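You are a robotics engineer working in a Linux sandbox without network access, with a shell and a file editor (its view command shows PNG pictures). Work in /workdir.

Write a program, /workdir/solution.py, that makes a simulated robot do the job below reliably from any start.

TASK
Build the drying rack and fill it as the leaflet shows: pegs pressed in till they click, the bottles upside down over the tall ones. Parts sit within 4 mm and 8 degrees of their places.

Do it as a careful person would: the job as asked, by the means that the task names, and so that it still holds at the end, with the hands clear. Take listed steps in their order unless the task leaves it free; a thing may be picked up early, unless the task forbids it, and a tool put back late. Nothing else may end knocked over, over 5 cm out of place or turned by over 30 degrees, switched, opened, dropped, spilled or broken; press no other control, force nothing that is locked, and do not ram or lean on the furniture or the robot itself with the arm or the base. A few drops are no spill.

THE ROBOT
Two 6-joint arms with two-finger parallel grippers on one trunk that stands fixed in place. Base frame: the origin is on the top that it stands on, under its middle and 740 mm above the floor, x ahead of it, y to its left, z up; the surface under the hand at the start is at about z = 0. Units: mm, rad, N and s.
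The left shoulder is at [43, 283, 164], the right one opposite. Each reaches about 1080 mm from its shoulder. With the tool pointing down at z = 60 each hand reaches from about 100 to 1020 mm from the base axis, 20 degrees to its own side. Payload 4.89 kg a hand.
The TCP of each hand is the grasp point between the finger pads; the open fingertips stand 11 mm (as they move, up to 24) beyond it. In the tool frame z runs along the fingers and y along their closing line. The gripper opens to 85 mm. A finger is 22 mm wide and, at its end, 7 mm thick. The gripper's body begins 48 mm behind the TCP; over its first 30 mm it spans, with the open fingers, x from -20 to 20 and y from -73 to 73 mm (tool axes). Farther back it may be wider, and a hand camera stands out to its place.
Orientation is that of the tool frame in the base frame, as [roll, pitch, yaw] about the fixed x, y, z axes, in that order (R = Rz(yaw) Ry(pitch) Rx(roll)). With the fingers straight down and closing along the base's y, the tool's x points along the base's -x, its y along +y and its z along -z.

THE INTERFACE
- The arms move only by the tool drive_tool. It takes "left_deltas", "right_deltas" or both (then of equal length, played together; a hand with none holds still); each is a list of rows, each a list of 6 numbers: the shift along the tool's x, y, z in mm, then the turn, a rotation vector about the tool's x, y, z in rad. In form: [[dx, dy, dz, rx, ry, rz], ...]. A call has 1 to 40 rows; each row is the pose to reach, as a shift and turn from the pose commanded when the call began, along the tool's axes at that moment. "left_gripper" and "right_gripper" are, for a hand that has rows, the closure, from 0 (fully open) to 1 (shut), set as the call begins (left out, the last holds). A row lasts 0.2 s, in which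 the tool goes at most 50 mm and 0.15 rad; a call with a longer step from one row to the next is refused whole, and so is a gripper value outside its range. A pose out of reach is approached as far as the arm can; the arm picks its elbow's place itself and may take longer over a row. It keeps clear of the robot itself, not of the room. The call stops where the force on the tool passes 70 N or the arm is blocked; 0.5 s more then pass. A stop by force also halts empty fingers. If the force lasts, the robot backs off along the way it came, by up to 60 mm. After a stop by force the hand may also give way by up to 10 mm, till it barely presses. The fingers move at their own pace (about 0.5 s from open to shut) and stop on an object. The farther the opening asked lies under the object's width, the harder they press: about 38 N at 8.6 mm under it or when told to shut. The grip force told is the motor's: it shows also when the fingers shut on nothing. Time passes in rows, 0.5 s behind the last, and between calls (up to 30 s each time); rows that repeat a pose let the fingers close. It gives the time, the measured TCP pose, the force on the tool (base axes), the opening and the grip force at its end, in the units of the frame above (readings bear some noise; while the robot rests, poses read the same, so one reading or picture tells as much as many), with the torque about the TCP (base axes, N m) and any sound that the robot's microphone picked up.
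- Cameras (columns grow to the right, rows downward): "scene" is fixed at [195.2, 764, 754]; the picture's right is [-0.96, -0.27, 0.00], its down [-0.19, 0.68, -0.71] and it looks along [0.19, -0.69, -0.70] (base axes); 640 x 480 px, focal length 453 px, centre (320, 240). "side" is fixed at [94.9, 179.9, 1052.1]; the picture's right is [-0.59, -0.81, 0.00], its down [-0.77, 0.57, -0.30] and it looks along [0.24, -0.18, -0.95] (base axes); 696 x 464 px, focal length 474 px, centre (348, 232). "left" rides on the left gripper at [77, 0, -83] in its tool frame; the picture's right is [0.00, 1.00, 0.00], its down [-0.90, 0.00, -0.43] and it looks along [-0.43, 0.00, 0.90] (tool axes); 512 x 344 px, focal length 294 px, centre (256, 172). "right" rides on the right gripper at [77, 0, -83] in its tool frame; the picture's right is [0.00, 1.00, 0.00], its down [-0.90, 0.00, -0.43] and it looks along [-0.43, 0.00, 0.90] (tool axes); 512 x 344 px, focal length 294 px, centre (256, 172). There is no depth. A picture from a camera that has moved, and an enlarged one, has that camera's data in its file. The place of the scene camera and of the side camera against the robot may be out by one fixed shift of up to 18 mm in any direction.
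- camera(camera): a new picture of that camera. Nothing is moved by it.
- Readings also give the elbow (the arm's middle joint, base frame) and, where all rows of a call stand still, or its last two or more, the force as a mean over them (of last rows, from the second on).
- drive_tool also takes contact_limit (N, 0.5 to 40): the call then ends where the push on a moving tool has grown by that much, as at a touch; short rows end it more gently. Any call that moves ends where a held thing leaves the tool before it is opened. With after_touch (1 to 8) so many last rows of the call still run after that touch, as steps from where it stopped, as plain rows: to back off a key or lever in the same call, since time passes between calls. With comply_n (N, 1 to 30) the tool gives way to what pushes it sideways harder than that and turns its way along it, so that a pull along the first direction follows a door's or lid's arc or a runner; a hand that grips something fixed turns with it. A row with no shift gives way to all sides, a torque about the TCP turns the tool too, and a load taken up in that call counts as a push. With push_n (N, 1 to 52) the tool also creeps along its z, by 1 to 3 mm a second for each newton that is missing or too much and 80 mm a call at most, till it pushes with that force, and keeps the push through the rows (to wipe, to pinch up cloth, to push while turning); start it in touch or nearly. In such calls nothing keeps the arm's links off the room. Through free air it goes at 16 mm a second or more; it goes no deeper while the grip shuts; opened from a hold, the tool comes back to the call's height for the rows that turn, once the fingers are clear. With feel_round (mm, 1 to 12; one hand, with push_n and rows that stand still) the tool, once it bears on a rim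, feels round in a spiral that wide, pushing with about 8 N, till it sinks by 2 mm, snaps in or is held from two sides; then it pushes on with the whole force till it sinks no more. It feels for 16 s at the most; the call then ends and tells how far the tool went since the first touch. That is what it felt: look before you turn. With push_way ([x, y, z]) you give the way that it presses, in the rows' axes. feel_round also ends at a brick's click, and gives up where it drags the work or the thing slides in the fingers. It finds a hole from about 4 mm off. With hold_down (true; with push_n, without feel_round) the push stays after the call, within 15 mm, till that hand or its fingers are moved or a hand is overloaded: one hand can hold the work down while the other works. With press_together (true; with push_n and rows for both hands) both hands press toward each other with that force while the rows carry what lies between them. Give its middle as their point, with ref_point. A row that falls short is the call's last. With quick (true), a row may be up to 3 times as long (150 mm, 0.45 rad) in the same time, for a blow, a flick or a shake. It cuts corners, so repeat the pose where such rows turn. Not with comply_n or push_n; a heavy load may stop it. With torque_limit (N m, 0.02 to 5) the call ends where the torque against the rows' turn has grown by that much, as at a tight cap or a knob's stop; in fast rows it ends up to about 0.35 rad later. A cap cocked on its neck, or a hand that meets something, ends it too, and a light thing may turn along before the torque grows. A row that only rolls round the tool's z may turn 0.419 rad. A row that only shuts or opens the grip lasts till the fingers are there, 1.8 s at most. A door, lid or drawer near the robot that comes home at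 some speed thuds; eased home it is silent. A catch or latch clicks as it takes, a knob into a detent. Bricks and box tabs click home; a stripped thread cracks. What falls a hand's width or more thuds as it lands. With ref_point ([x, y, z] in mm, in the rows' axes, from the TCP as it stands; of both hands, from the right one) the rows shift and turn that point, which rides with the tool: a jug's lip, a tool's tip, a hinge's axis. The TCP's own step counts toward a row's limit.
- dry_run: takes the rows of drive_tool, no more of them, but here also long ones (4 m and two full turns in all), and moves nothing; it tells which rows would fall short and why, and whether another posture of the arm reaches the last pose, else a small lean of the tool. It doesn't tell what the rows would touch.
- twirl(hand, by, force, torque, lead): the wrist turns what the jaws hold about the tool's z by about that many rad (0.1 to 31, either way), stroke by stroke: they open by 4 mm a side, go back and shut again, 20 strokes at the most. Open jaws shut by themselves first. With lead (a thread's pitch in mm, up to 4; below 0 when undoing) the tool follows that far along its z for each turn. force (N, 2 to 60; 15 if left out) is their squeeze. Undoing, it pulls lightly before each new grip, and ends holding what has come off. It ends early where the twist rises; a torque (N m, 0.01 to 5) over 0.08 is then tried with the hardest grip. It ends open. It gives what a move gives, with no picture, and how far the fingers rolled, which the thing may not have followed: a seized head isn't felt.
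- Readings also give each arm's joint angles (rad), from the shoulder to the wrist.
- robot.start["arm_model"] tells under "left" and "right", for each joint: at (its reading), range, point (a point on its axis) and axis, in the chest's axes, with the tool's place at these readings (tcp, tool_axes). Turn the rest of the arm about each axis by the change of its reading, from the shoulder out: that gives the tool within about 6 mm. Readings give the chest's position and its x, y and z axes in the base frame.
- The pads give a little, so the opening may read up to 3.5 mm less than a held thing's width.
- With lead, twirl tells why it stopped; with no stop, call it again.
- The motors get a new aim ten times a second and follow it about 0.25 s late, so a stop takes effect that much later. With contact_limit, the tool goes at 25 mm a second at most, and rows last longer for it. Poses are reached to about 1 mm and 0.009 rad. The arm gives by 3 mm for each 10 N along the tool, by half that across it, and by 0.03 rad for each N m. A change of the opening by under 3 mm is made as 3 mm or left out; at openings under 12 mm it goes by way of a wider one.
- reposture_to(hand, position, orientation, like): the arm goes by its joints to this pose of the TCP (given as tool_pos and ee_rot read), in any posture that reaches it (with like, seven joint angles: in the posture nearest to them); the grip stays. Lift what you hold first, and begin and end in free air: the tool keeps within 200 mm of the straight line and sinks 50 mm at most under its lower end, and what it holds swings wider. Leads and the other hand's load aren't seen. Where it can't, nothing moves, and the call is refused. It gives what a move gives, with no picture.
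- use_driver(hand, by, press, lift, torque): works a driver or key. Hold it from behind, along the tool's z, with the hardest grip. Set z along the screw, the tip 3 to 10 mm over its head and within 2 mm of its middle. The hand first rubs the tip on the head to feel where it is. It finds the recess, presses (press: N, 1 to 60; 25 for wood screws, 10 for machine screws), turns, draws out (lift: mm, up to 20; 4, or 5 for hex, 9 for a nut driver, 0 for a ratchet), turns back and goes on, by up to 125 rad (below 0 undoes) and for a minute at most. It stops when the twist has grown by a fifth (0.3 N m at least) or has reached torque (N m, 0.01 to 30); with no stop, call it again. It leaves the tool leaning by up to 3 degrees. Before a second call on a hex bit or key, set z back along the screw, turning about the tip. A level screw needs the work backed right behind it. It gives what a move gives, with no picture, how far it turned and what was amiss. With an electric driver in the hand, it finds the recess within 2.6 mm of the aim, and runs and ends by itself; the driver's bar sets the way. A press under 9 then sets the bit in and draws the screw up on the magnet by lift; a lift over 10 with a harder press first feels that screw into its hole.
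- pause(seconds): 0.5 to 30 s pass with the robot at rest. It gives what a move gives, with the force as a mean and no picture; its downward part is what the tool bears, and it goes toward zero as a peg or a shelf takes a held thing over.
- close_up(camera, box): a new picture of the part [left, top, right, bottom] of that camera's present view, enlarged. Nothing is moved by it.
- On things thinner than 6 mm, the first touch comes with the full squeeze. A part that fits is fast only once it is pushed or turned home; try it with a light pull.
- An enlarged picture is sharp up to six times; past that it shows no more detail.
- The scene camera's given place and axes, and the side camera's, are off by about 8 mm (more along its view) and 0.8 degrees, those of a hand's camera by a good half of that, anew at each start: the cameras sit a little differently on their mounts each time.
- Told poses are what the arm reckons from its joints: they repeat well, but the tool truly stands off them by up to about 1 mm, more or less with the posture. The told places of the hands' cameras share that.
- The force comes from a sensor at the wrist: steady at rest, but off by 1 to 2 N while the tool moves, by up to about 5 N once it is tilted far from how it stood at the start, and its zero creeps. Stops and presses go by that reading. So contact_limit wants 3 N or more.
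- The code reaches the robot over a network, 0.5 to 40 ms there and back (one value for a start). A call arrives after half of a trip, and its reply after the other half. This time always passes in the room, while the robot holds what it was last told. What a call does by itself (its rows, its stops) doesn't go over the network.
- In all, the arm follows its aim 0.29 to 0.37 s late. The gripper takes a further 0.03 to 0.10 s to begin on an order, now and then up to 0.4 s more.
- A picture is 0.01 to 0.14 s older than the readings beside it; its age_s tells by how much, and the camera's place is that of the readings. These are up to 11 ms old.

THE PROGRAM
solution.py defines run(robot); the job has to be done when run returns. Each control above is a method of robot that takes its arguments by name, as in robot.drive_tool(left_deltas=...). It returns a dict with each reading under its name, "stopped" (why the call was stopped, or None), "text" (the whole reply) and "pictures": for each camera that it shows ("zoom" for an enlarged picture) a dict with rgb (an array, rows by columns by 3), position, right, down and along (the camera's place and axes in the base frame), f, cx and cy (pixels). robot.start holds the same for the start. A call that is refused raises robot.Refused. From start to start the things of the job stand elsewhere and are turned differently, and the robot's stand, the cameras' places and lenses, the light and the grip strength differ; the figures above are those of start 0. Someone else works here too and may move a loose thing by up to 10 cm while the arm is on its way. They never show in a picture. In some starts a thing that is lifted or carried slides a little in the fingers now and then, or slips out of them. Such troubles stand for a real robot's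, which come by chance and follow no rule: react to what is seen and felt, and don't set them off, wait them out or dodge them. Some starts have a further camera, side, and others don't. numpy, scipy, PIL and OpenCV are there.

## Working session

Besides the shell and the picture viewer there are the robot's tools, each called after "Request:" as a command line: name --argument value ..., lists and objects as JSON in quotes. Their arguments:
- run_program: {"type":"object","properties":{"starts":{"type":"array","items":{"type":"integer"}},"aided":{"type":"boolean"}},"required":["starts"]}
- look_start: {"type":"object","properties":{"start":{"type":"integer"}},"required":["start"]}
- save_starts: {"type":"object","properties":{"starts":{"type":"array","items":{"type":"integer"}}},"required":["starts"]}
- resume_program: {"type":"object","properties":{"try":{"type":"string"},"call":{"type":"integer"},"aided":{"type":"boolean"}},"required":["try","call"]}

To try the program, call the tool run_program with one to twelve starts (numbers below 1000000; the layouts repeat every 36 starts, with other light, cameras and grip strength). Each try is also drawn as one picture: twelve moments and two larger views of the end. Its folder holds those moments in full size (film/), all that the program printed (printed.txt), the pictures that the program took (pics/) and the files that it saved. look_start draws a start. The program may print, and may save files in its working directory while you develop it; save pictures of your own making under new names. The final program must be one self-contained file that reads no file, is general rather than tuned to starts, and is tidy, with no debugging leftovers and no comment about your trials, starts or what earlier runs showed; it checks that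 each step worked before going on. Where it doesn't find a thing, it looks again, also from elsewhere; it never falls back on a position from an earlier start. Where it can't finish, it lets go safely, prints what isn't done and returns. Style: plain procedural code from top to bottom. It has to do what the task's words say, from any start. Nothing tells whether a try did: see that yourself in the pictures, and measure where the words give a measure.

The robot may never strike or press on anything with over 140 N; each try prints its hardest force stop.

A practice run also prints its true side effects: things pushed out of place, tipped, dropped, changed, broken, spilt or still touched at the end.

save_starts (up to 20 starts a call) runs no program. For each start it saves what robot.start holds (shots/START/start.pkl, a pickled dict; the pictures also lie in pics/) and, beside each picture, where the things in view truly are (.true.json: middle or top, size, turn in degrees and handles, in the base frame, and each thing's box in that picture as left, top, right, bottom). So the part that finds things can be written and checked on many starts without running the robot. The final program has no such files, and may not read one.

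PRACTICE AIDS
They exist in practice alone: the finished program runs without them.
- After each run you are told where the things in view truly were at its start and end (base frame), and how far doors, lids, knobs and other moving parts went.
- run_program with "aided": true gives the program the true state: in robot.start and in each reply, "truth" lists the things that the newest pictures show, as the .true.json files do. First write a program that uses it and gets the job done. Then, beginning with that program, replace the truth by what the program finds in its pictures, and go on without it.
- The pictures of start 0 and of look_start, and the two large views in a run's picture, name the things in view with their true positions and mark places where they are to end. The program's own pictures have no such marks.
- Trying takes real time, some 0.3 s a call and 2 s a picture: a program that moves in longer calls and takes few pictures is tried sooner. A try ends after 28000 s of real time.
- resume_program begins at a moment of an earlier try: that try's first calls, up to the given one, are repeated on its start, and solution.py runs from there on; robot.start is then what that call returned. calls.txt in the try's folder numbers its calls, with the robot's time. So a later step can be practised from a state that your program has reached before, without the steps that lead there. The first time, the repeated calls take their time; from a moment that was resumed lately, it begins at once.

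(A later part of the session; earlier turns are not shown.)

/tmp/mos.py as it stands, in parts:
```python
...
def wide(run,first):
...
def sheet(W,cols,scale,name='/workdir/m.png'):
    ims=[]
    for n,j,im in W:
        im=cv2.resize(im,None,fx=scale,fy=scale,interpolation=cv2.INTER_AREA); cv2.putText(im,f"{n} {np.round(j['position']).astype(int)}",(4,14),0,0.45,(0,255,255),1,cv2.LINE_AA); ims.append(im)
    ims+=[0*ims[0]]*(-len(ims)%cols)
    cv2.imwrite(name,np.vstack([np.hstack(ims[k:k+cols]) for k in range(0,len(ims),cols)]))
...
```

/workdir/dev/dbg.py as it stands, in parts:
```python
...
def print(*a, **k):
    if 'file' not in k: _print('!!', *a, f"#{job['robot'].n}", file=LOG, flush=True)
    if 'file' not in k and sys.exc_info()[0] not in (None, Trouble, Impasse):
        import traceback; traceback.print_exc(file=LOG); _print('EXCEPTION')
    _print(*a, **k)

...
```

View /workdir/m.png

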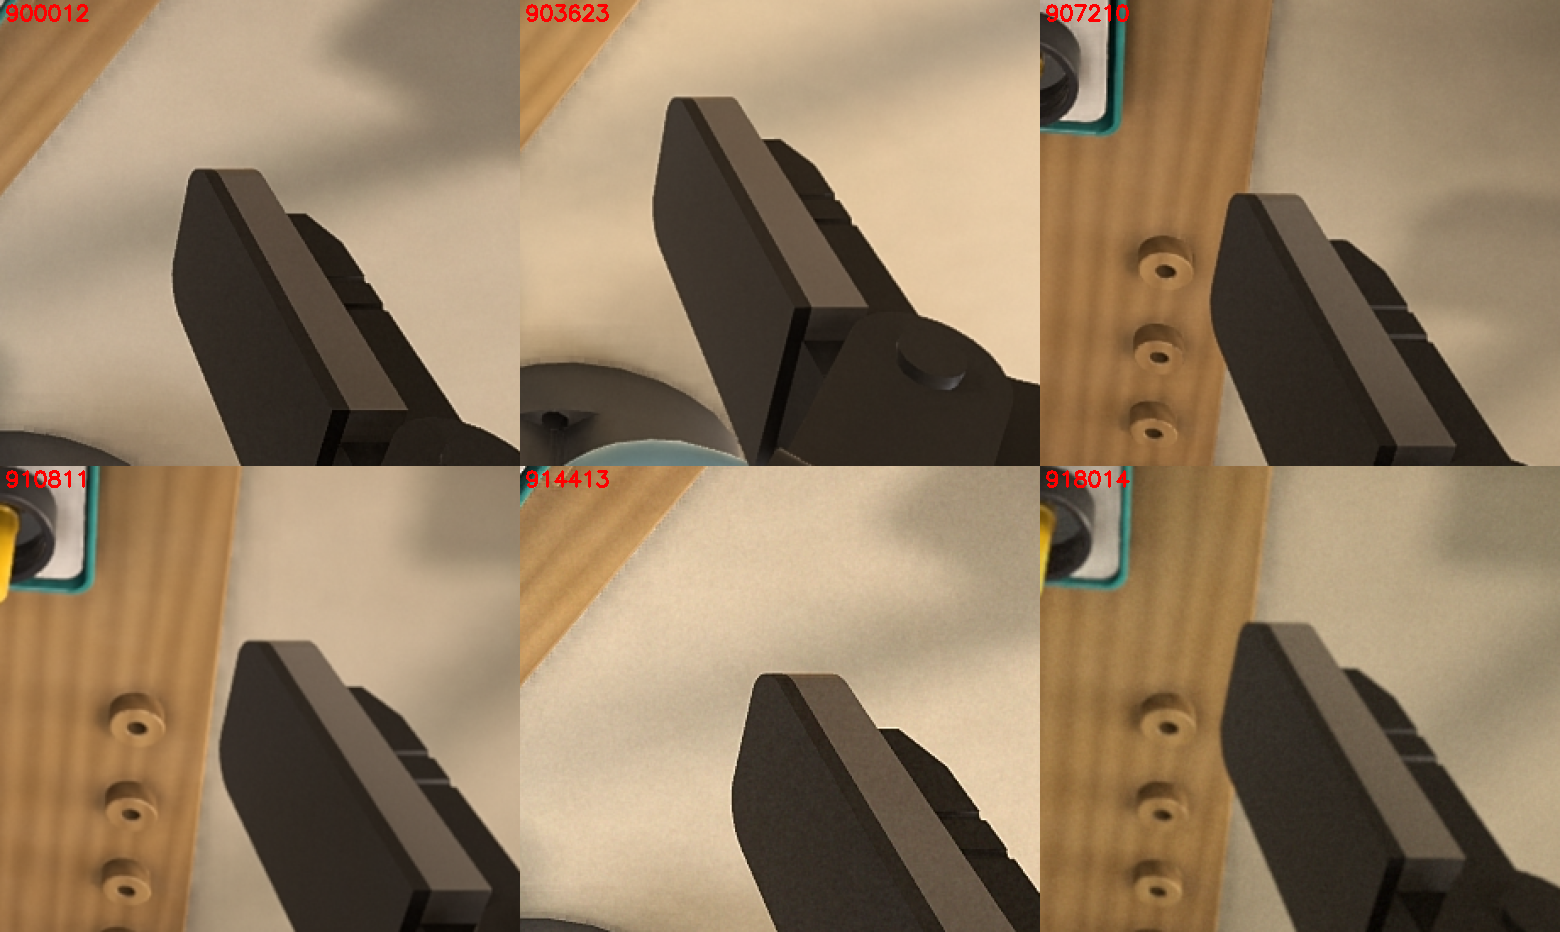

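Request:
run_program --starts '[921615,925216,928817,932427,936028,939634]'

```text
start 921615: the program ran to its end; ended at 1269 s after 960 calls; force stops 0; side effects: none; picture: runs/063_start921615/film.png
truly, at the start (base frame, mm): white peg deck middle [410.0, 250.0, 24.0], turned -90.0 degrees; small blue bottle middle [438.0, -87.0, 62.0], turned 106.0 degrees; small blue bottle middle [339.0, -416.0, 62.0], turned -4.0 degrees; small blue bottle middle [394.0, -249.0, 62.0], turned 20.0 degrees; black collar middle [168.0, 363.0, 9.0], turned 34.0 degrees; orange seal middle [315.0, -200.0, 17.0], turned -90.0 degrees; black collar middle [275.0, 137.0, 15.0], turned -130.0 degrees; orange seal middle [315.0, -275.0, 17.0], turned -90.0 degrees; teal brush holder middle [171.0, -261.0, 31.0], turned -73.0 degrees; pink neck brush middle [382.0, -355.0, 70.0], turned -90.0 degrees; tall green peg middle [230.0, -190.0, 51.0], turned -90.0 degrees; tall green peg middle [230.0, -245.0, 51.0], turned -90.0 degrees; tall green peg middle [230.0, -300.0, 51.0], turned -90.0 degrees; short yellow peg middle [305.0, 276.0, 12.0], turned -137.0 degrees; short yellow peg middle [251.0, 255.0, 12.0], turned -172.0 degrees; short yellow peg middle [167.0, 251.0, 6.0], turned 75.0 degrees
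truly, at the end (base frame, mm): white peg deck middle [318.0, -20.0, 36.0], turned -90.0 degrees; small blue bottle middle [358.0, 65.0, 79.0], turned -59.0 degrees; small blue bottle middle [358.0, -52.0, 79.0], turned 140.0 degrees; small blue bottle middle [357.0, 7.0, 79.0], turned 131.0 degrees; black collar middle [275.0, 6.0, 32.0], turned 10.0 degrees; orange seal middle [276.0, -47.0, 26.0], turned -59.0 degrees; black collar middle [275.0, 61.0, 32.0], turned -146.0 degrees; orange seal middle [276.0, -101.0, 26.0], turned -62.0 degrees; teal brush holder middle [358.0, -105.0, 54.0], turned -59.0 degrees; pink neck brush middle [359.0, -105.0, 91.0], turned -30.0 degrees; tall green peg middle [357.0, 64.0, 67.0], turned -75.0 degrees; tall green peg middle [358.0, 6.0, 67.0], turned -60.0 degrees; tall green peg middle [358.0, -52.0, 67.0], turned -60.0 degrees; short yellow peg middle [276.0, -101.0, 48.0], turned 26.0 degrees; short yellow peg middle [276.0, 7.0, 48.0], turned 55.0 degrees; short yellow peg middle [276.0, -47.0, 48.0], turned -134.0 degrees
Trouble: the yellow peg does not sit as it should.
Trouble: something is in the way to the bottle.
The rack is built and filled.

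start 925216: the program ran to its end; ended at 1386 s after 1062 calls; force stops 0; side effects: none; picture: runs/063_start925216/film.png
truly, at the start (base frame, mm): white peg deck middle [410.0, 250.0, 24.0], turned -90.0 degrees; small blue bottle middle [459.0, -17.0, 62.0], turned -96.0 degrees; small blue bottle middle [389.0, -278.0, 62.0], turned -163.0 degrees; small blue bottle middle [468.0, -275.0, 62.0], turned 110.0 degrees; black collar middle [287.0, 365.0, 15.0], turned 67.0 degrees; orange seal middle [315.0, -200.0, 17.0], turned -90.0 degrees; black collar middle [191.0, 59.0, 14.0], turned -39.0 degrees; orange seal middle [315.0, -275.0, 17.0], turned -90.0 degrees; teal brush holder middle [229.0, -376.0, 37.0], turned 59.0 degrees; pink neck brush middle [382.0, -355.0, 70.0], turned -90.0 degrees; tall green peg middle [230.0, -190.0, 51.0], turned -90.0 degrees; tall green peg middle [230.0, -245.0, 51.0], turned -90.0 degrees; tall green peg middle [230.0, -300.0, 51.0], turned -90.0 degrees; short yellow peg middle [286.0, 283.0, 12.0], turned -179.0 degrees; short yellow peg middle [248.0, 303.0, 12.0], turned 160.0 degrees; short yellow peg middle [167.0, 306.0, 6.0], turned 76.0 degrees
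truly, at the end (base frame, mm): white peg deck middle [319.0, -19.0, 36.0], turned -91.0 degrees; small blue bottle middle [359.0, 65.0, 79.0], turned -129.0 degrees; small blue bottle middle [359.0, 6.0, 79.0], turned -1.0 degrees; small blue bottle middle [359.0, -51.0, 79.0], turned 86.0 degrees; black collar middle [277.0, 9.0, 32.0], turned 50.0 degrees; orange seal middle [277.0, -46.0, 26.0], turned -76.0 degrees; black collar middle [278.0, 62.0, 32.0], turned -7.0 degrees; orange seal middle [276.0, -100.0, 26.0], turned -60.0 degrees; teal brush holder middle [358.0, -104.0, 54.0], turned 74.0 degrees; pink neck brush middle [357.0, -105.0, 91.0], turned -31.0 degrees; tall green peg middle [360.0, 64.0, 67.0], turned -77.0 degrees; tall green peg middle [359.0, 6.0, 67.0], turned -64.0 degrees; tall green peg middle [359.0, -52.0, 67.0], turned -11.0 degrees; short yellow peg middle [277.0, 8.0, 48.0], turned 63.0 degrees; short yellow peg middle [277.0, -46.0, 48.0], turned -29.0 degrees; short yellow peg middle [276.0, -100.0, 48.0], turned -16.0 degrees
Trouble: the deck is no longer where it was.
Trouble: the left arm was stopped: stopped in row 4 (left hand): the held thing left the tool; the commanded pose is now the measured one.
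Trouble: the green peg has slipped out of the left hand.
Trouble: the green peg has slid in the left hand.
Trouble: the left arm was stopped: stopped in row 7 (left hand): the held thing left the tool; the commanded pose is now the measured one.
Trouble: the yellow peg has slipped out of the left hand.
Trouble: the yellow peg lies otherwise than it seemed.
The rack is built and filled.

start 928817: the program ran to its end; ended at 1150 s after 874 calls; force stops 0; side effects: none; picture: runs/063_start928817/film.png
truly, at the start (base frame, mm): white peg deck middle [428.0, 379.0, 24.0], turned -89.0 degrees; small blue bottle middle [489.0, -100.0, 62.0], turned 13.0 degrees; small blue bottle middle [323.0, -312.0, 62.0], turned 29.0 degrees; small blue bottle middle [545.0, -391.0, 21.0], turned 12.0 degrees; black collar middle [299.0, 455.0, 15.0], turned 169.0 degrees; orange seal middle [315.0, -100.0, 17.0], turned -90.0 degrees; black collar middle [191.0, 214.0, 14.0], turned 4.0 degrees; orange seal middle [315.0, -175.0, 17.0], turned -90.0 degrees; teal brush holder middle [61.0, -215.0, 31.0], turned -89.0 degrees; pink neck brush middle [382.0, -255.0, 70.0], turned -90.0 degrees; tall green peg middle [230.0, -90.0, 51.0], turned -90.0 degrees; tall green peg middle [230.0, -145.0, 51.0], turned -90.0 degrees; tall green peg middle [230.0, -200.0, 51.0], turned -90.0 degrees; short yellow peg middle [232.0, 461.0, 12.0], turned -69.0 degrees; short yellow peg middle [178.0, 358.0, 8.0], turned -118.0 degrees; short yellow peg middle [211.0, 365.0, 12.0], turned 11.0 degrees
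truly, at the end (base frame, mm): white peg deck middle [320.0, 82.0, 36.0], turned -90.0 degrees; small blue bottle middle [360.0, 166.0, 79.0], turned 106.0 degrees; small blue bottle middle [360.0, 108.0, 79.0], turned 136.0 degrees; small blue bottle middle [361.0, 50.0, 79.0], turned 149.0 degrees; black collar middle [277.0, 109.0, 32.0], turned 95.0 degrees; orange seal middle [278.0, 54.0, 26.0], turned -60.0 degrees; black collar middle [278.0, 164.0, 32.0], turned -27.0 degrees; orange seal middle [277.0, 1.0, 26.0], turned -60.0 degrees; teal brush holder middle [360.0, -3.0, 54.0], turned -44.0 degrees; pink neck brush middle [360.0, -3.0, 91.0], turned -45.0 degrees; tall green peg middle [360.0, 166.0, 67.0], turned -75.0 degrees; tall green peg middle [360.0, 107.0, 67.0], turned -75.0 degrees; tall green peg middle [360.0, 50.0, 67.0], turned -76.0 degrees; short yellow peg middle [278.0, 1.0, 48.0], turned 79.0 degrees; short yellow peg middle [278.0, 109.0, 48.0], turned -27.0 degrees; short yellow peg middle [278.0, 55.0, 48.0], turned -108.0 degrees
The rack is built and filled.

start 932427: the program ran to its end; ended at 1477 s after 991 calls; force stops 0; side effects: none; picture: runs/063_start932427/film.png
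truly, at the start (base frame, mm): white peg deck middle [360.0, 250.0, 24.0], turned -90.0 degrees; small blue bottle middle [436.0, 61.0, 62.0], turned -109.0 degrees; small blue bottle middle [306.0, -481.0, 21.0], turned 170.0 degrees; small blue bottle middle [512.0, -389.0, 21.0], turned -83.0 degrees; black collar middle [126.0, 228.0, 12.0], turned 162.0 degrees; orange seal middle [265.0, -200.0, 17.0], turned -90.0 degrees; black collar middle [162.0, 82.0, 15.0], turned -89.0 degrees; orange seal middle [265.0, -275.0, 17.0], turned -90.0 degrees; teal brush holder middle [192.0, -366.0, 37.0], turned 60.0 degrees; pink neck brush middle [332.0, -355.0, 70.0], turned -90.0 degrees; tall green peg middle [180.0, -190.0, 51.0], turned -90.0 degrees; tall green peg middle [180.0, -245.0, 51.0], turned -90.0 degrees; tall green peg middle [180.0, -300.0, 51.0], turned -90.0 degrees; short yellow peg middle [224.0, 367.0, 12.0], turned -175.0 degrees; short yellow peg middle [131.0, 283.0, 10.0], turned 122.0 degrees; short yellow peg middle [147.0, 321.0, 12.0], turned 36.0 degrees
truly, at the end (base frame, mm): white peg deck middle [268.0, -17.0, 36.0], turned -90.0 degrees; small blue bottle middle [308.0, 67.0, 79.0], turned -132.0 degrees; small blue bottle middle [308.0, -50.0, 79.0], turned -167.0 degrees; small blue bottle middle [308.0, 9.0, 79.0], turned -120.0 degrees; black collar middle [226.0, 10.0, 32.0], turned 133.0 degrees; orange seal middle [226.0, -43.0, 26.0], turned -60.0 degrees; black collar middle [226.0, 65.0, 32.0], turned -119.0 degrees; orange seal middle [226.0, -98.0, 26.0], turned -60.0 degrees; teal brush holder middle [308.0, -102.0, 54.0], turned 78.0 degrees; pink neck brush middle [307.0, -102.0, 91.0], turned -30.0 degrees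; tall green peg middle [308.0, 67.0, 67.0], turned -76.0 degrees; tall green peg middle [308.0, 9.0, 67.0], turned -105.0 degrees; tall green peg middle [308.0, -49.0, 67.0], turned -76.0 degrees; short yellow peg middle [226.0, -44.0, 48.0], turned -57.0 degrees; short yellow peg middle [226.0, -98.0, 48.0], turned -169.0 degrees; short yellow peg middle [226.0, 10.0, 48.0], turned 70.0 degrees
Trouble: the yellow peg lies otherwise than it seemed.
Trouble: the holder is no longer where it was.
The rack is built and filled.

start 936028: the program ran to its end; ended at 1303 s after 953 calls; force stops 0; side effects: none; picture: runs/063_start936028/film.png
truly, at the start (base frame, mm): white peg deck middle [410.0, 250.0, 24.0], turned -90.0 degrees; small blue bottle middle [404.0, -193.0, 62.0], turned 139.0 degrees; small blue bottle middle [358.0, -414.0, 62.0], turned 88.0 degrees; small blue bottle middle [319.0, -488.0, 21.0], turned 1.0 degrees; black collar middle [177.0, 232.0, 12.0], turned 176.0 degrees; orange seal middle [315.0, -200.0, 17.0], turned -90.0 degrees; black collar middle [198.0, 86.0, 15.0], turned -72.0 degrees; orange seal middle [315.0, -275.0, 17.0], turned -90.0 degrees; teal brush holder middle [280.0, -343.0, 37.0], turned 152.0 degrees; pink neck brush middle [382.0, -355.0, 70.0], turned -90.0 degrees; tall green peg middle [230.0, -190.0, 51.0], turned -90.0 degrees; tall green peg middle [230.0, -245.0, 51.0], turned -90.0 degrees; tall green peg middle [230.0, -300.0, 51.0], turned -90.0 degrees; short yellow peg middle [260.0, 292.0, 12.0], turned -90.0 degrees; short yellow peg middle [200.0, 369.0, 12.0], turned -135.0 degrees; short yellow peg middle [270.0, 361.0, 12.0], turned -147.0 degrees
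truly, at the end (base frame, mm): white peg deck middle [318.0, -20.0, 36.0], turned -90.0 degrees; small blue bottle middle [358.0, 64.0, 79.0], turned -35.0 degrees; small blue bottle middle [358.0, 7.0, 79.0], turned -117.0 degrees; small blue bottle middle [359.0, -50.0, 79.0], turned 2.0 degrees; black collar middle [276.0, 7.0, 32.0], turned 147.0 degrees; orange seal middle [276.0, -47.0, 26.0], turned -60.0 degrees; black collar middle [276.0, 61.0, 32.0], turned -79.0 degrees; orange seal middle [276.0, -101.0, 26.0], turned 62.0 degrees; teal brush holder middle [357.0, -105.0, 54.0], turned 156.0 degrees; pink neck brush middle [358.0, -105.0, 91.0], turned -30.0 degrees; tall green peg middle [358.0, 64.0, 67.0], turned -75.0 degrees; tall green peg middle [358.0, 6.0, 67.0], turned -61.0 degrees; tall green peg middle [358.0, -52.0, 67.0], turned -61.0 degrees; short yellow peg middle [276.0, 7.0, 48.0], turned -57.0 degrees; short yellow peg middle [276.0, -102.0, 48.0], turned -56.0 degrees; short yellow peg middle [276.0, -47.0, 48.0], turned 33.0 degrees
Trouble: the left arm was stopped: stopped in row 5 (left hand): the held thing left the tool; the commanded pose is now the measured one.
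Trouble: the deck has slipped out of the left hand.
The rack is built and filled.

start 939634: the program ran to its end; ended at 1203 s after 916 calls; force stops 0; side effects: none; picture: runs/063_start939634/film.png
truly, at the start (base frame, mm): white peg deck middle [410.0, 350.0, 24.0], turned -90.0 degrees; small blue bottle middle [452.0, 8.0, 62.0], turned -120.0 degrees; small blue bottle middle [502.0, -250.0, 62.0], turned 41.0 degrees; small blue bottle middle [376.0, -170.0, 62.0], turned 86.0 degrees; black collar middle [191.0, 387.0, 14.0], turned -32.0 degrees; orange seal middle [315.0, -100.0, 17.0], turned -90.0 degrees; black collar middle [287.0, 310.0, 15.0], turned -90.0 degrees; orange seal middle [315.0, -175.0, 17.0], turned -90.0 degrees; teal brush holder middle [52.0, -211.0, 31.0], turned -173.0 degrees; pink neck brush middle [382.0, -255.0, 70.0], turned -90.0 degrees; tall green peg middle [230.0, -90.0, 51.0], turned -90.0 degrees; tall green peg middle [230.0, -145.0, 51.0], turned -90.0 degrees; tall green peg middle [230.0, -200.0, 51.0], turned -90.0 degrees; short yellow peg middle [243.0, 397.0, 12.0], turned 100.0 degrees; short yellow peg middle [294.0, 352.0, 12.0], turned -158.0 degrees; short yellow peg middle [251.0, 443.0, 12.0], turned -74.0 degrees
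truly, at the end (base frame, mm): white peg deck middle [320.0, 82.0, 36.0], turned -90.0 degrees; small blue bottle middle [359.0, 167.0, 79.0], turned -165.0 degrees; small blue bottle middle [360.0, 51.0, 79.0], turned -8.0 degrees; small blue bottle middle [361.0, 109.0, 79.0], turned -40.0 degrees; black collar middle [278.0, 109.0, 32.0], turned -86.0 degrees; orange seal middle [279.0, 55.0, 26.0], turned -60.0 degrees; black collar middle [277.0, 162.0, 32.0], turned -88.0 degrees; orange seal middle [277.0, 0.0, 26.0], turned -108.0 degrees; teal brush holder middle [360.0, -3.0, 54.0], turned -128.0 degrees; pink neck brush middle [361.0, -3.0, 91.0], turned -53.0 degrees; tall green peg middle [360.0, 166.0, 67.0], turned -75.0 degrees; tall green peg middle [360.0, 108.0, 67.0], turned -75.0 degrees; tall green peg middle [360.0, 50.0, 67.0], turned -76.0 degrees; short yellow peg middle [278.0, 54.0, 48.0], turned -43.0 degrees; short yellow peg middle [278.0, 108.0, 48.0], turned 40.0 degrees; short yellow peg middle [278.0, 0.0, 48.0], turned -110.0 degrees
The rack is built and filled.
```

```bash
cd /workdir && cat /tmp/mos.py && ls runs/063_start921615/film runs/063_start921615 && head -c 600 runs/063_start921615/calls.txt; grep -ci click runs/06[23]_*/calls.txt
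```

```text
import sys,glob,json,cv2,numpy as np
def wide(run,first):
    fs=sorted(glob.glob(f'/workdir/runs/{run}/pics/*_zoom.json'),key=lambda f:int(f.split('/')[-1].split('_')[0]))
    fs=[f for f in fs if int(f.split('/')[-1].split('_')[0])>=first]
    out=[];i=0
    while i+3<len(fs):
        js=[json.load(open(f)) for f in fs[i:i+4]]
        if js[0]['cx']==512 and js[0]['cy']==344 and js[3]['cx']==0:
            t=[cv2.imread(f[:-4]+'png') for f in fs[i:i+4]]
            out.append((int(fs[i].split('/')[-1].split('_')[0]),js[0],np.vstack([np.hstack(t[:2]),np.hstack(t[2:])])));i+=4
        else: i+=1
    return out
def sheet(W,cols,scale,name='/workdir/m.png'):
    ims=[]
    for n,j,im in W:
        im=cv2.resize(im,None,fx=scale,fy=scale,interpolation=cv2.INTER_AREA); cv2.putText(im,f"{n} {np.round(j['position']).astype(int)}",(4,14),0,0.45,(0,255,255),1,cv2.LINE_AA); ims.append(im)
    ims+=[0*ims[0]]*(-len(ims)%cols)
    cv2.imwrite(name,np.vstack([np.hstack(ims[k:k+cols]) for k in range(0,len(ims),cols)]))
if __name__=='__main__':
    W=wide(sys.argv[1],int(sys.argv[2])); print(len(W),[w[0] for w in W]); sheet(W[:int(sys.argv[3])],int(sys.argv[4]),float(sys.argv[5]))
runs/063_start921615:
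calls.txt
film
film.png
pics
printed.txt
solution.py

runs/063_start921615/film:
00_0s.png
01_39s.png
02_94s.png
03_134s.png
04_198s.png
05_277s.png
06_445s.png
07_617s.png
08_766s.png
09_900s.png
10_1109s.png
11_1269s.png
1 1.9 s drive_tool
2 1.9 s close_up
3 1.9 s close_up
4 1.9 s close_up
5 2.0 s close_up
6 4.5 s drive_tool
7 4.5 s close_up
8 4.5 s close_up
9 4.6 s close_up
10 4.6 s close_up
11 7.2 s drive_tool
12 7.2 s close_up
13 7.3 s close_up
14 7.3 s close_up
15 7.3 s close_up
16 12.1 s drive_tool
17 12.2 s close_up
18 12.2 s close_up
19 12.2 s close_up
20 12.2 s close_up
21 16.1 s drive_tool
22 16.1 s close_up
23 16.1 s close_up
24 16.1 s close_up
25 16.1 s close_up
26 21.1 s drive_tool
27 25.2 s drive_tool
28 25.2 s close_up
29 25.2 s close_up
30 25.2 s close_up
31 25.3 s close_up
32 28.3 s drive_tool
runs/062_start900012/calls.txt:0
runs/062_start903623/calls.txt:0
runs/062_start907210/calls.txt:0
runs/062_start910811/calls.txt:0
runs/062_start914413/calls.txt:0
runs/062_start918014/calls.txt:0
runs/063_start921615/calls.txt:0
runs/063_start925216/calls.txt:0
runs/063_start928817/calls.txt:0
runs/063_start932427/calls.txt:0
runs/063_start936028/calls.txt:0
runs/063_start939634/calls.txt:0
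```

```bash
cd /workdir && cat > /tmp/last.py <<'E'
import sys,glob,json,cv2,numpy as np
sys.path.insert(0,'/tmp'); import mos
tiles=[]
for d in sorted(glob.glob('/workdir/runs/06[23]_*')):
    n,j,im=mos.wide(d.split('/')[-1],850)[-1]
    im=cv2.resize(im[20:600,222:802],(440,440),interpolation=cv2.INTER_AREA)
    cv2.putText(im,d.split('start')[-1],(5,20),0,0.7,(0,0,255),2); tiles.append(im)
cv2.imwrite('/workdir/m.png',np.vstack([np.hstack(tiles[i:i+4]) for i in (0,4,8)]))
E
python3 /tmp/last.py; md5sum solution.py runs/06[23]_*/solution.py | cut -c1-32 | sort | uniq -c
```

```text
     13 b258b19d29b279be63164e4fb30184b2
```

View /workdir/m.png

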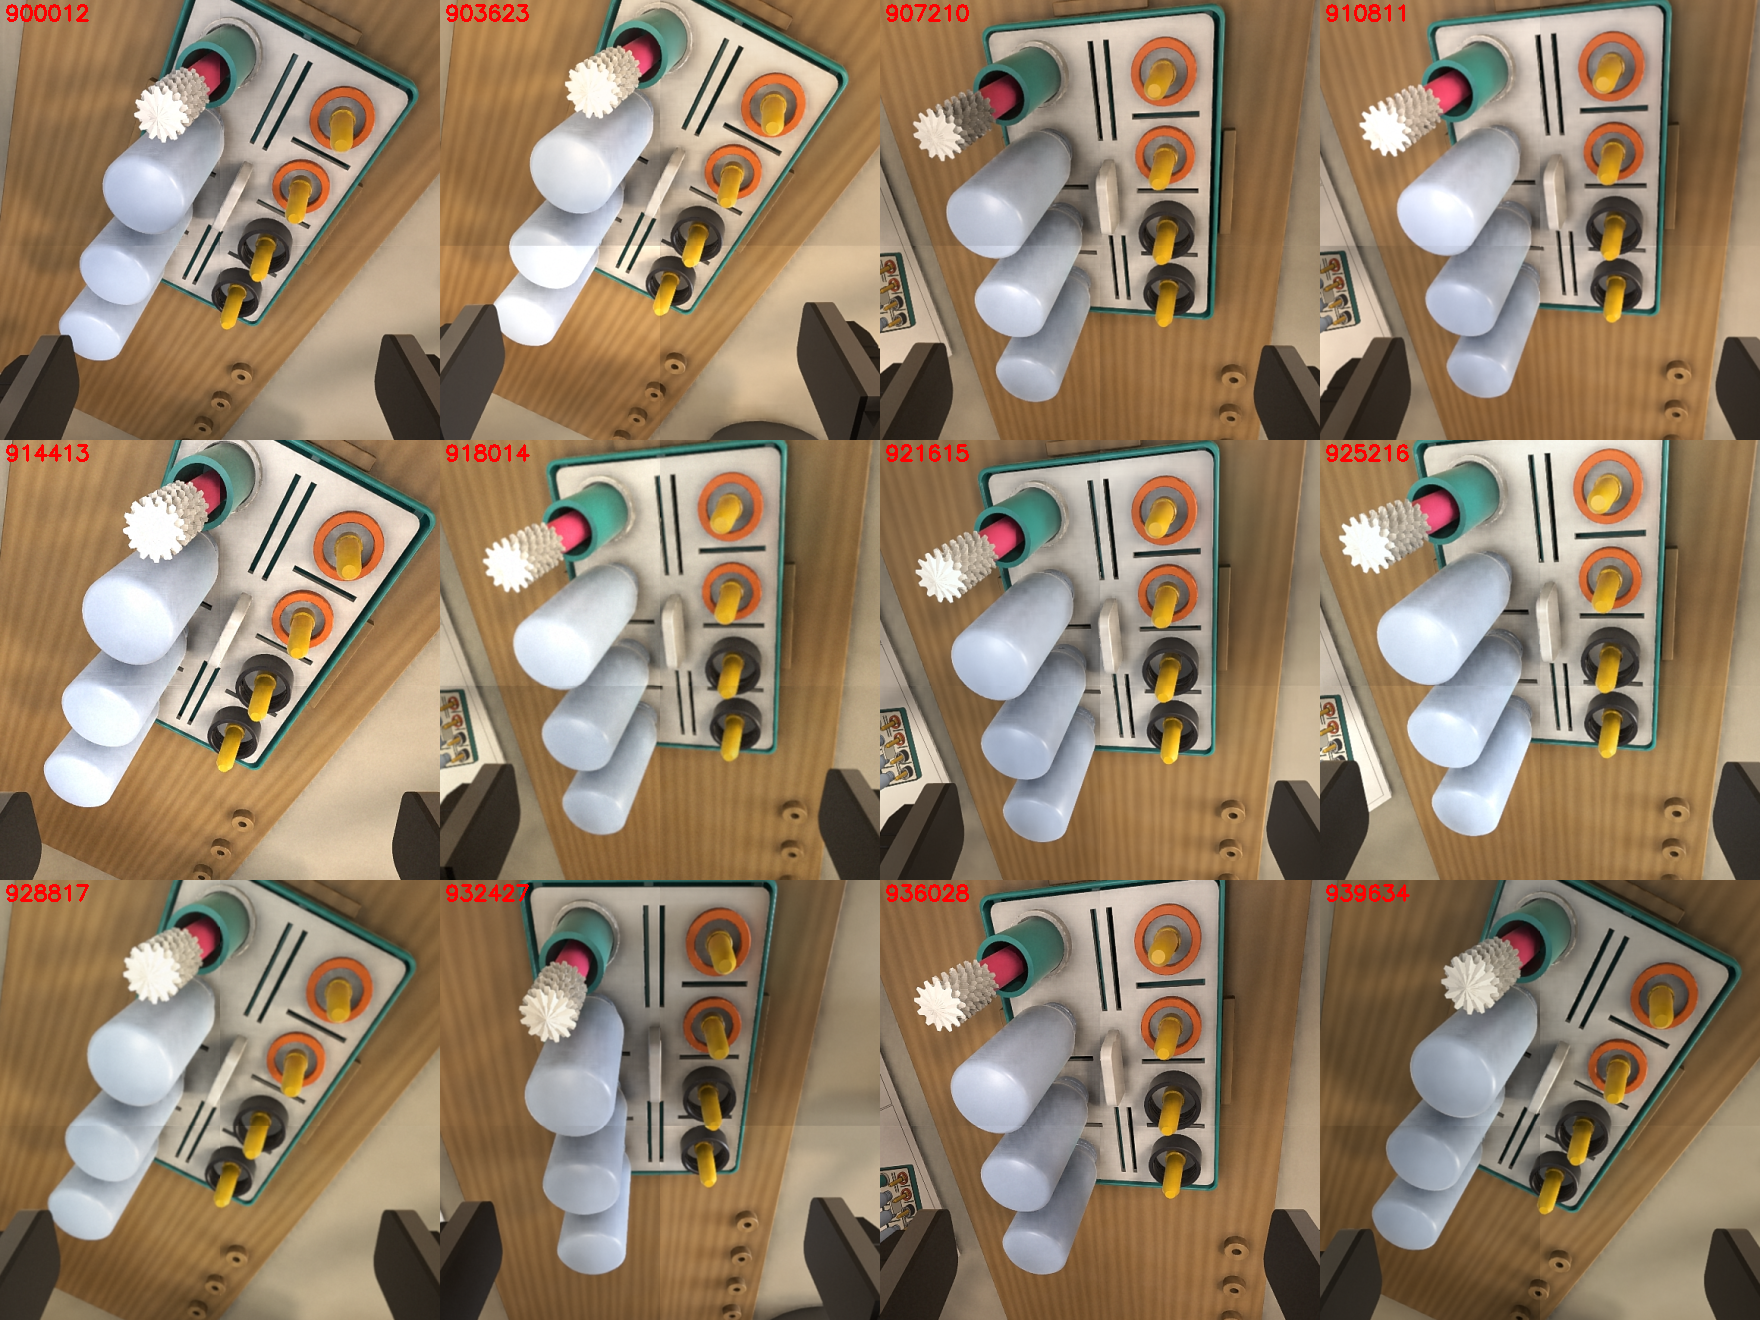

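```bash
cd /workdir && python3 - <<'E'
import sys; sys.path.insert(0,'/tmp'); import mos, numpy as np
W=mos.wide('063_start921615',230); print([w[0] for w in W])
mos.sheet([w for w in W if w[0]<640][:42],7,0.25)
E
```

```text
[237, 243, 260, 283, 290, 307, 323, 329, 357, 392, 397, 404, 433, 455, 461, 490, 512, 521, 551, 571, 576, 602, 623, 628, 634, 646, 656, 661, 666, 680, 694, 702, 711, 727, 740, 745, 751, 763, 776, 781, 787, 799, 812, 817, 822, 828, 833, 857, 871, 876, 881, 906, 915, 920, 925, 954, 967, 972, 977, 995, 1004, 1009, 1014]
```

View /workdir/m.png

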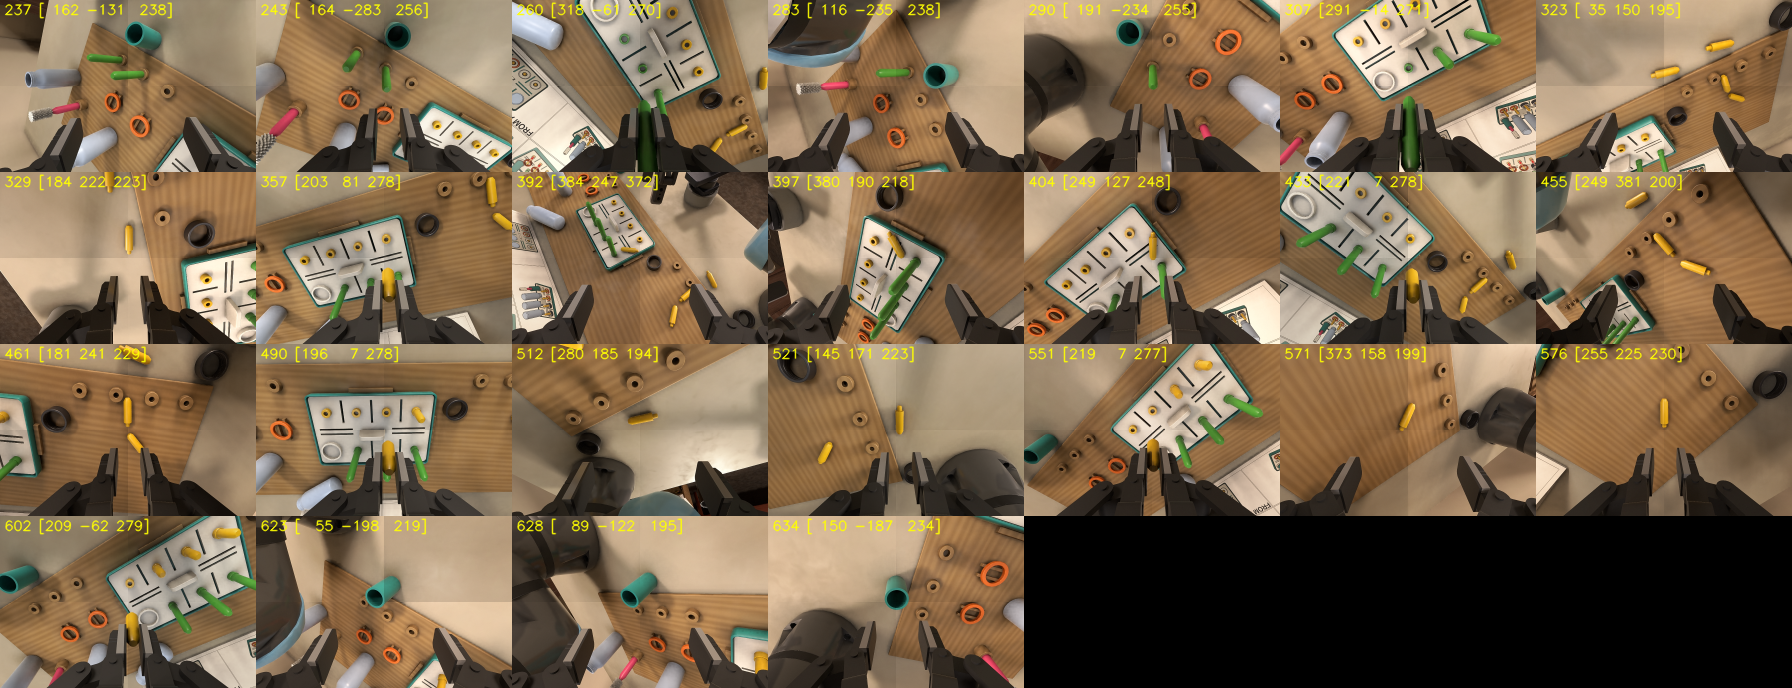

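```bash
cd /workdir && python3 - <<'E'
import sys,glob,cv2,json; sys.path.insert(0,'/tmp'); import mos, numpy as np
R='063_start921615'
fs={int(f.split('/')[-1].split('_')[0]):f for f in glob.glob(f'runs/{R}/pics/*.png')}
print(sorted(k for k in fs if 333<k<456))
W={n:im for n,j,im in mos.wide(R,230)}
T=[]
for k in sorted(fs):
    if 338<k<357 or 360<k<392:
        im=cv2.imread(fs[k]); s=400/max(im.shape[:2]); im=cv2.resize(im,None,fx=s,fy=s); t=np.zeros((400,400,3),np.uint8); t[:im.shape[0],:im.shape[1]]=im[:400,:400]; cv2.putText(t,str(k),(5,20),0,.7,(0,0,255),2); T.append(t)
for n,(x,y) in {357:(530,450),404:(512,300),551:(715,80),602:(900,70),1014:(603,420)}.items():
    y=max(y,90); t=cv2.resize(W[n][y-90:y+90,x-90:x+90],(400,400),interpolation=cv2.INTER_CUBIC); cv2.putText(t,str(n),(5,20),0,.7,(0,0,255),2); T.append(t)
T+=[0*T[0]]*(-len(T)%4)
cv2.imwrite('m.png',np.vstack([np.hstack(T[i:i+4]) for i in range(0,len(T),4)]))
E
sed -n 325,375p runs/063_start921615/calls.txt | tr '\n' ';'
```

```text
[335, 347, 348, 356, 357, 358, 359, 360, 385, 387, 388, 390, 392, 393, 394, 395, 397, 398, 399, 400, 404, 405, 406, 407, 408, 410, 421, 422, 432, 433, 434, 435, 436, 455]
325 351.3 s drive_tool;326 352.5 s drive_tool;327 353.7 s drive_tool;328 354.9 s drive_tool;329 356.1 s drive_tool;330 357.8 s drive_tool;331 359.7 s drive_tool;332 361.5 s drive_tool;333 363.3 s drive_tool;334 380.1 s drive_tool;335 381.9 s drive_tool;336 383.7 s drive_tool;337 385.5 s drive_tool;338 387.3 s drive_tool;339 389.1 s drive_tool;340 391.0 s drive_tool;341 392.8 s drive_tool;342 394.6 s drive_tool;343 396.4 s drive_tool;344 397.6 s drive_tool;345 399.4 s drive_tool;346 401.0 s drive_tool;347 401.1 s close_up;348 404.7 s drive_tool;349 404.8 s close_up;350 404.9 s close_up;351 408.9 s drive_tool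;352 408.9 s close_up;353 410.9 s drive_tool;354 410.9 s close_up;355 410.9 s close_up;356 411.0 s close_up;357 411.0 s close_up;358 416.9 s drive_tool;359 416.9 s close_up;360 416.9 s close_up;361 416.9 s close_up;362 417.0 s close_up;363 422.1 s drive_tool;364 426.0 s drive_tool;365 426.0 s close_up;366 426.0 s close_up;367 426.0 s close_up;368 426.1 s close_up;369 426.5 s close_up;370 430.1 s drive_tool;371 430.2 s close_up;372 431.5 s drive_tool;373 432.8 s drive_tool;374 434.1 s drive_tool;375 435.3 s drive_tool;
```

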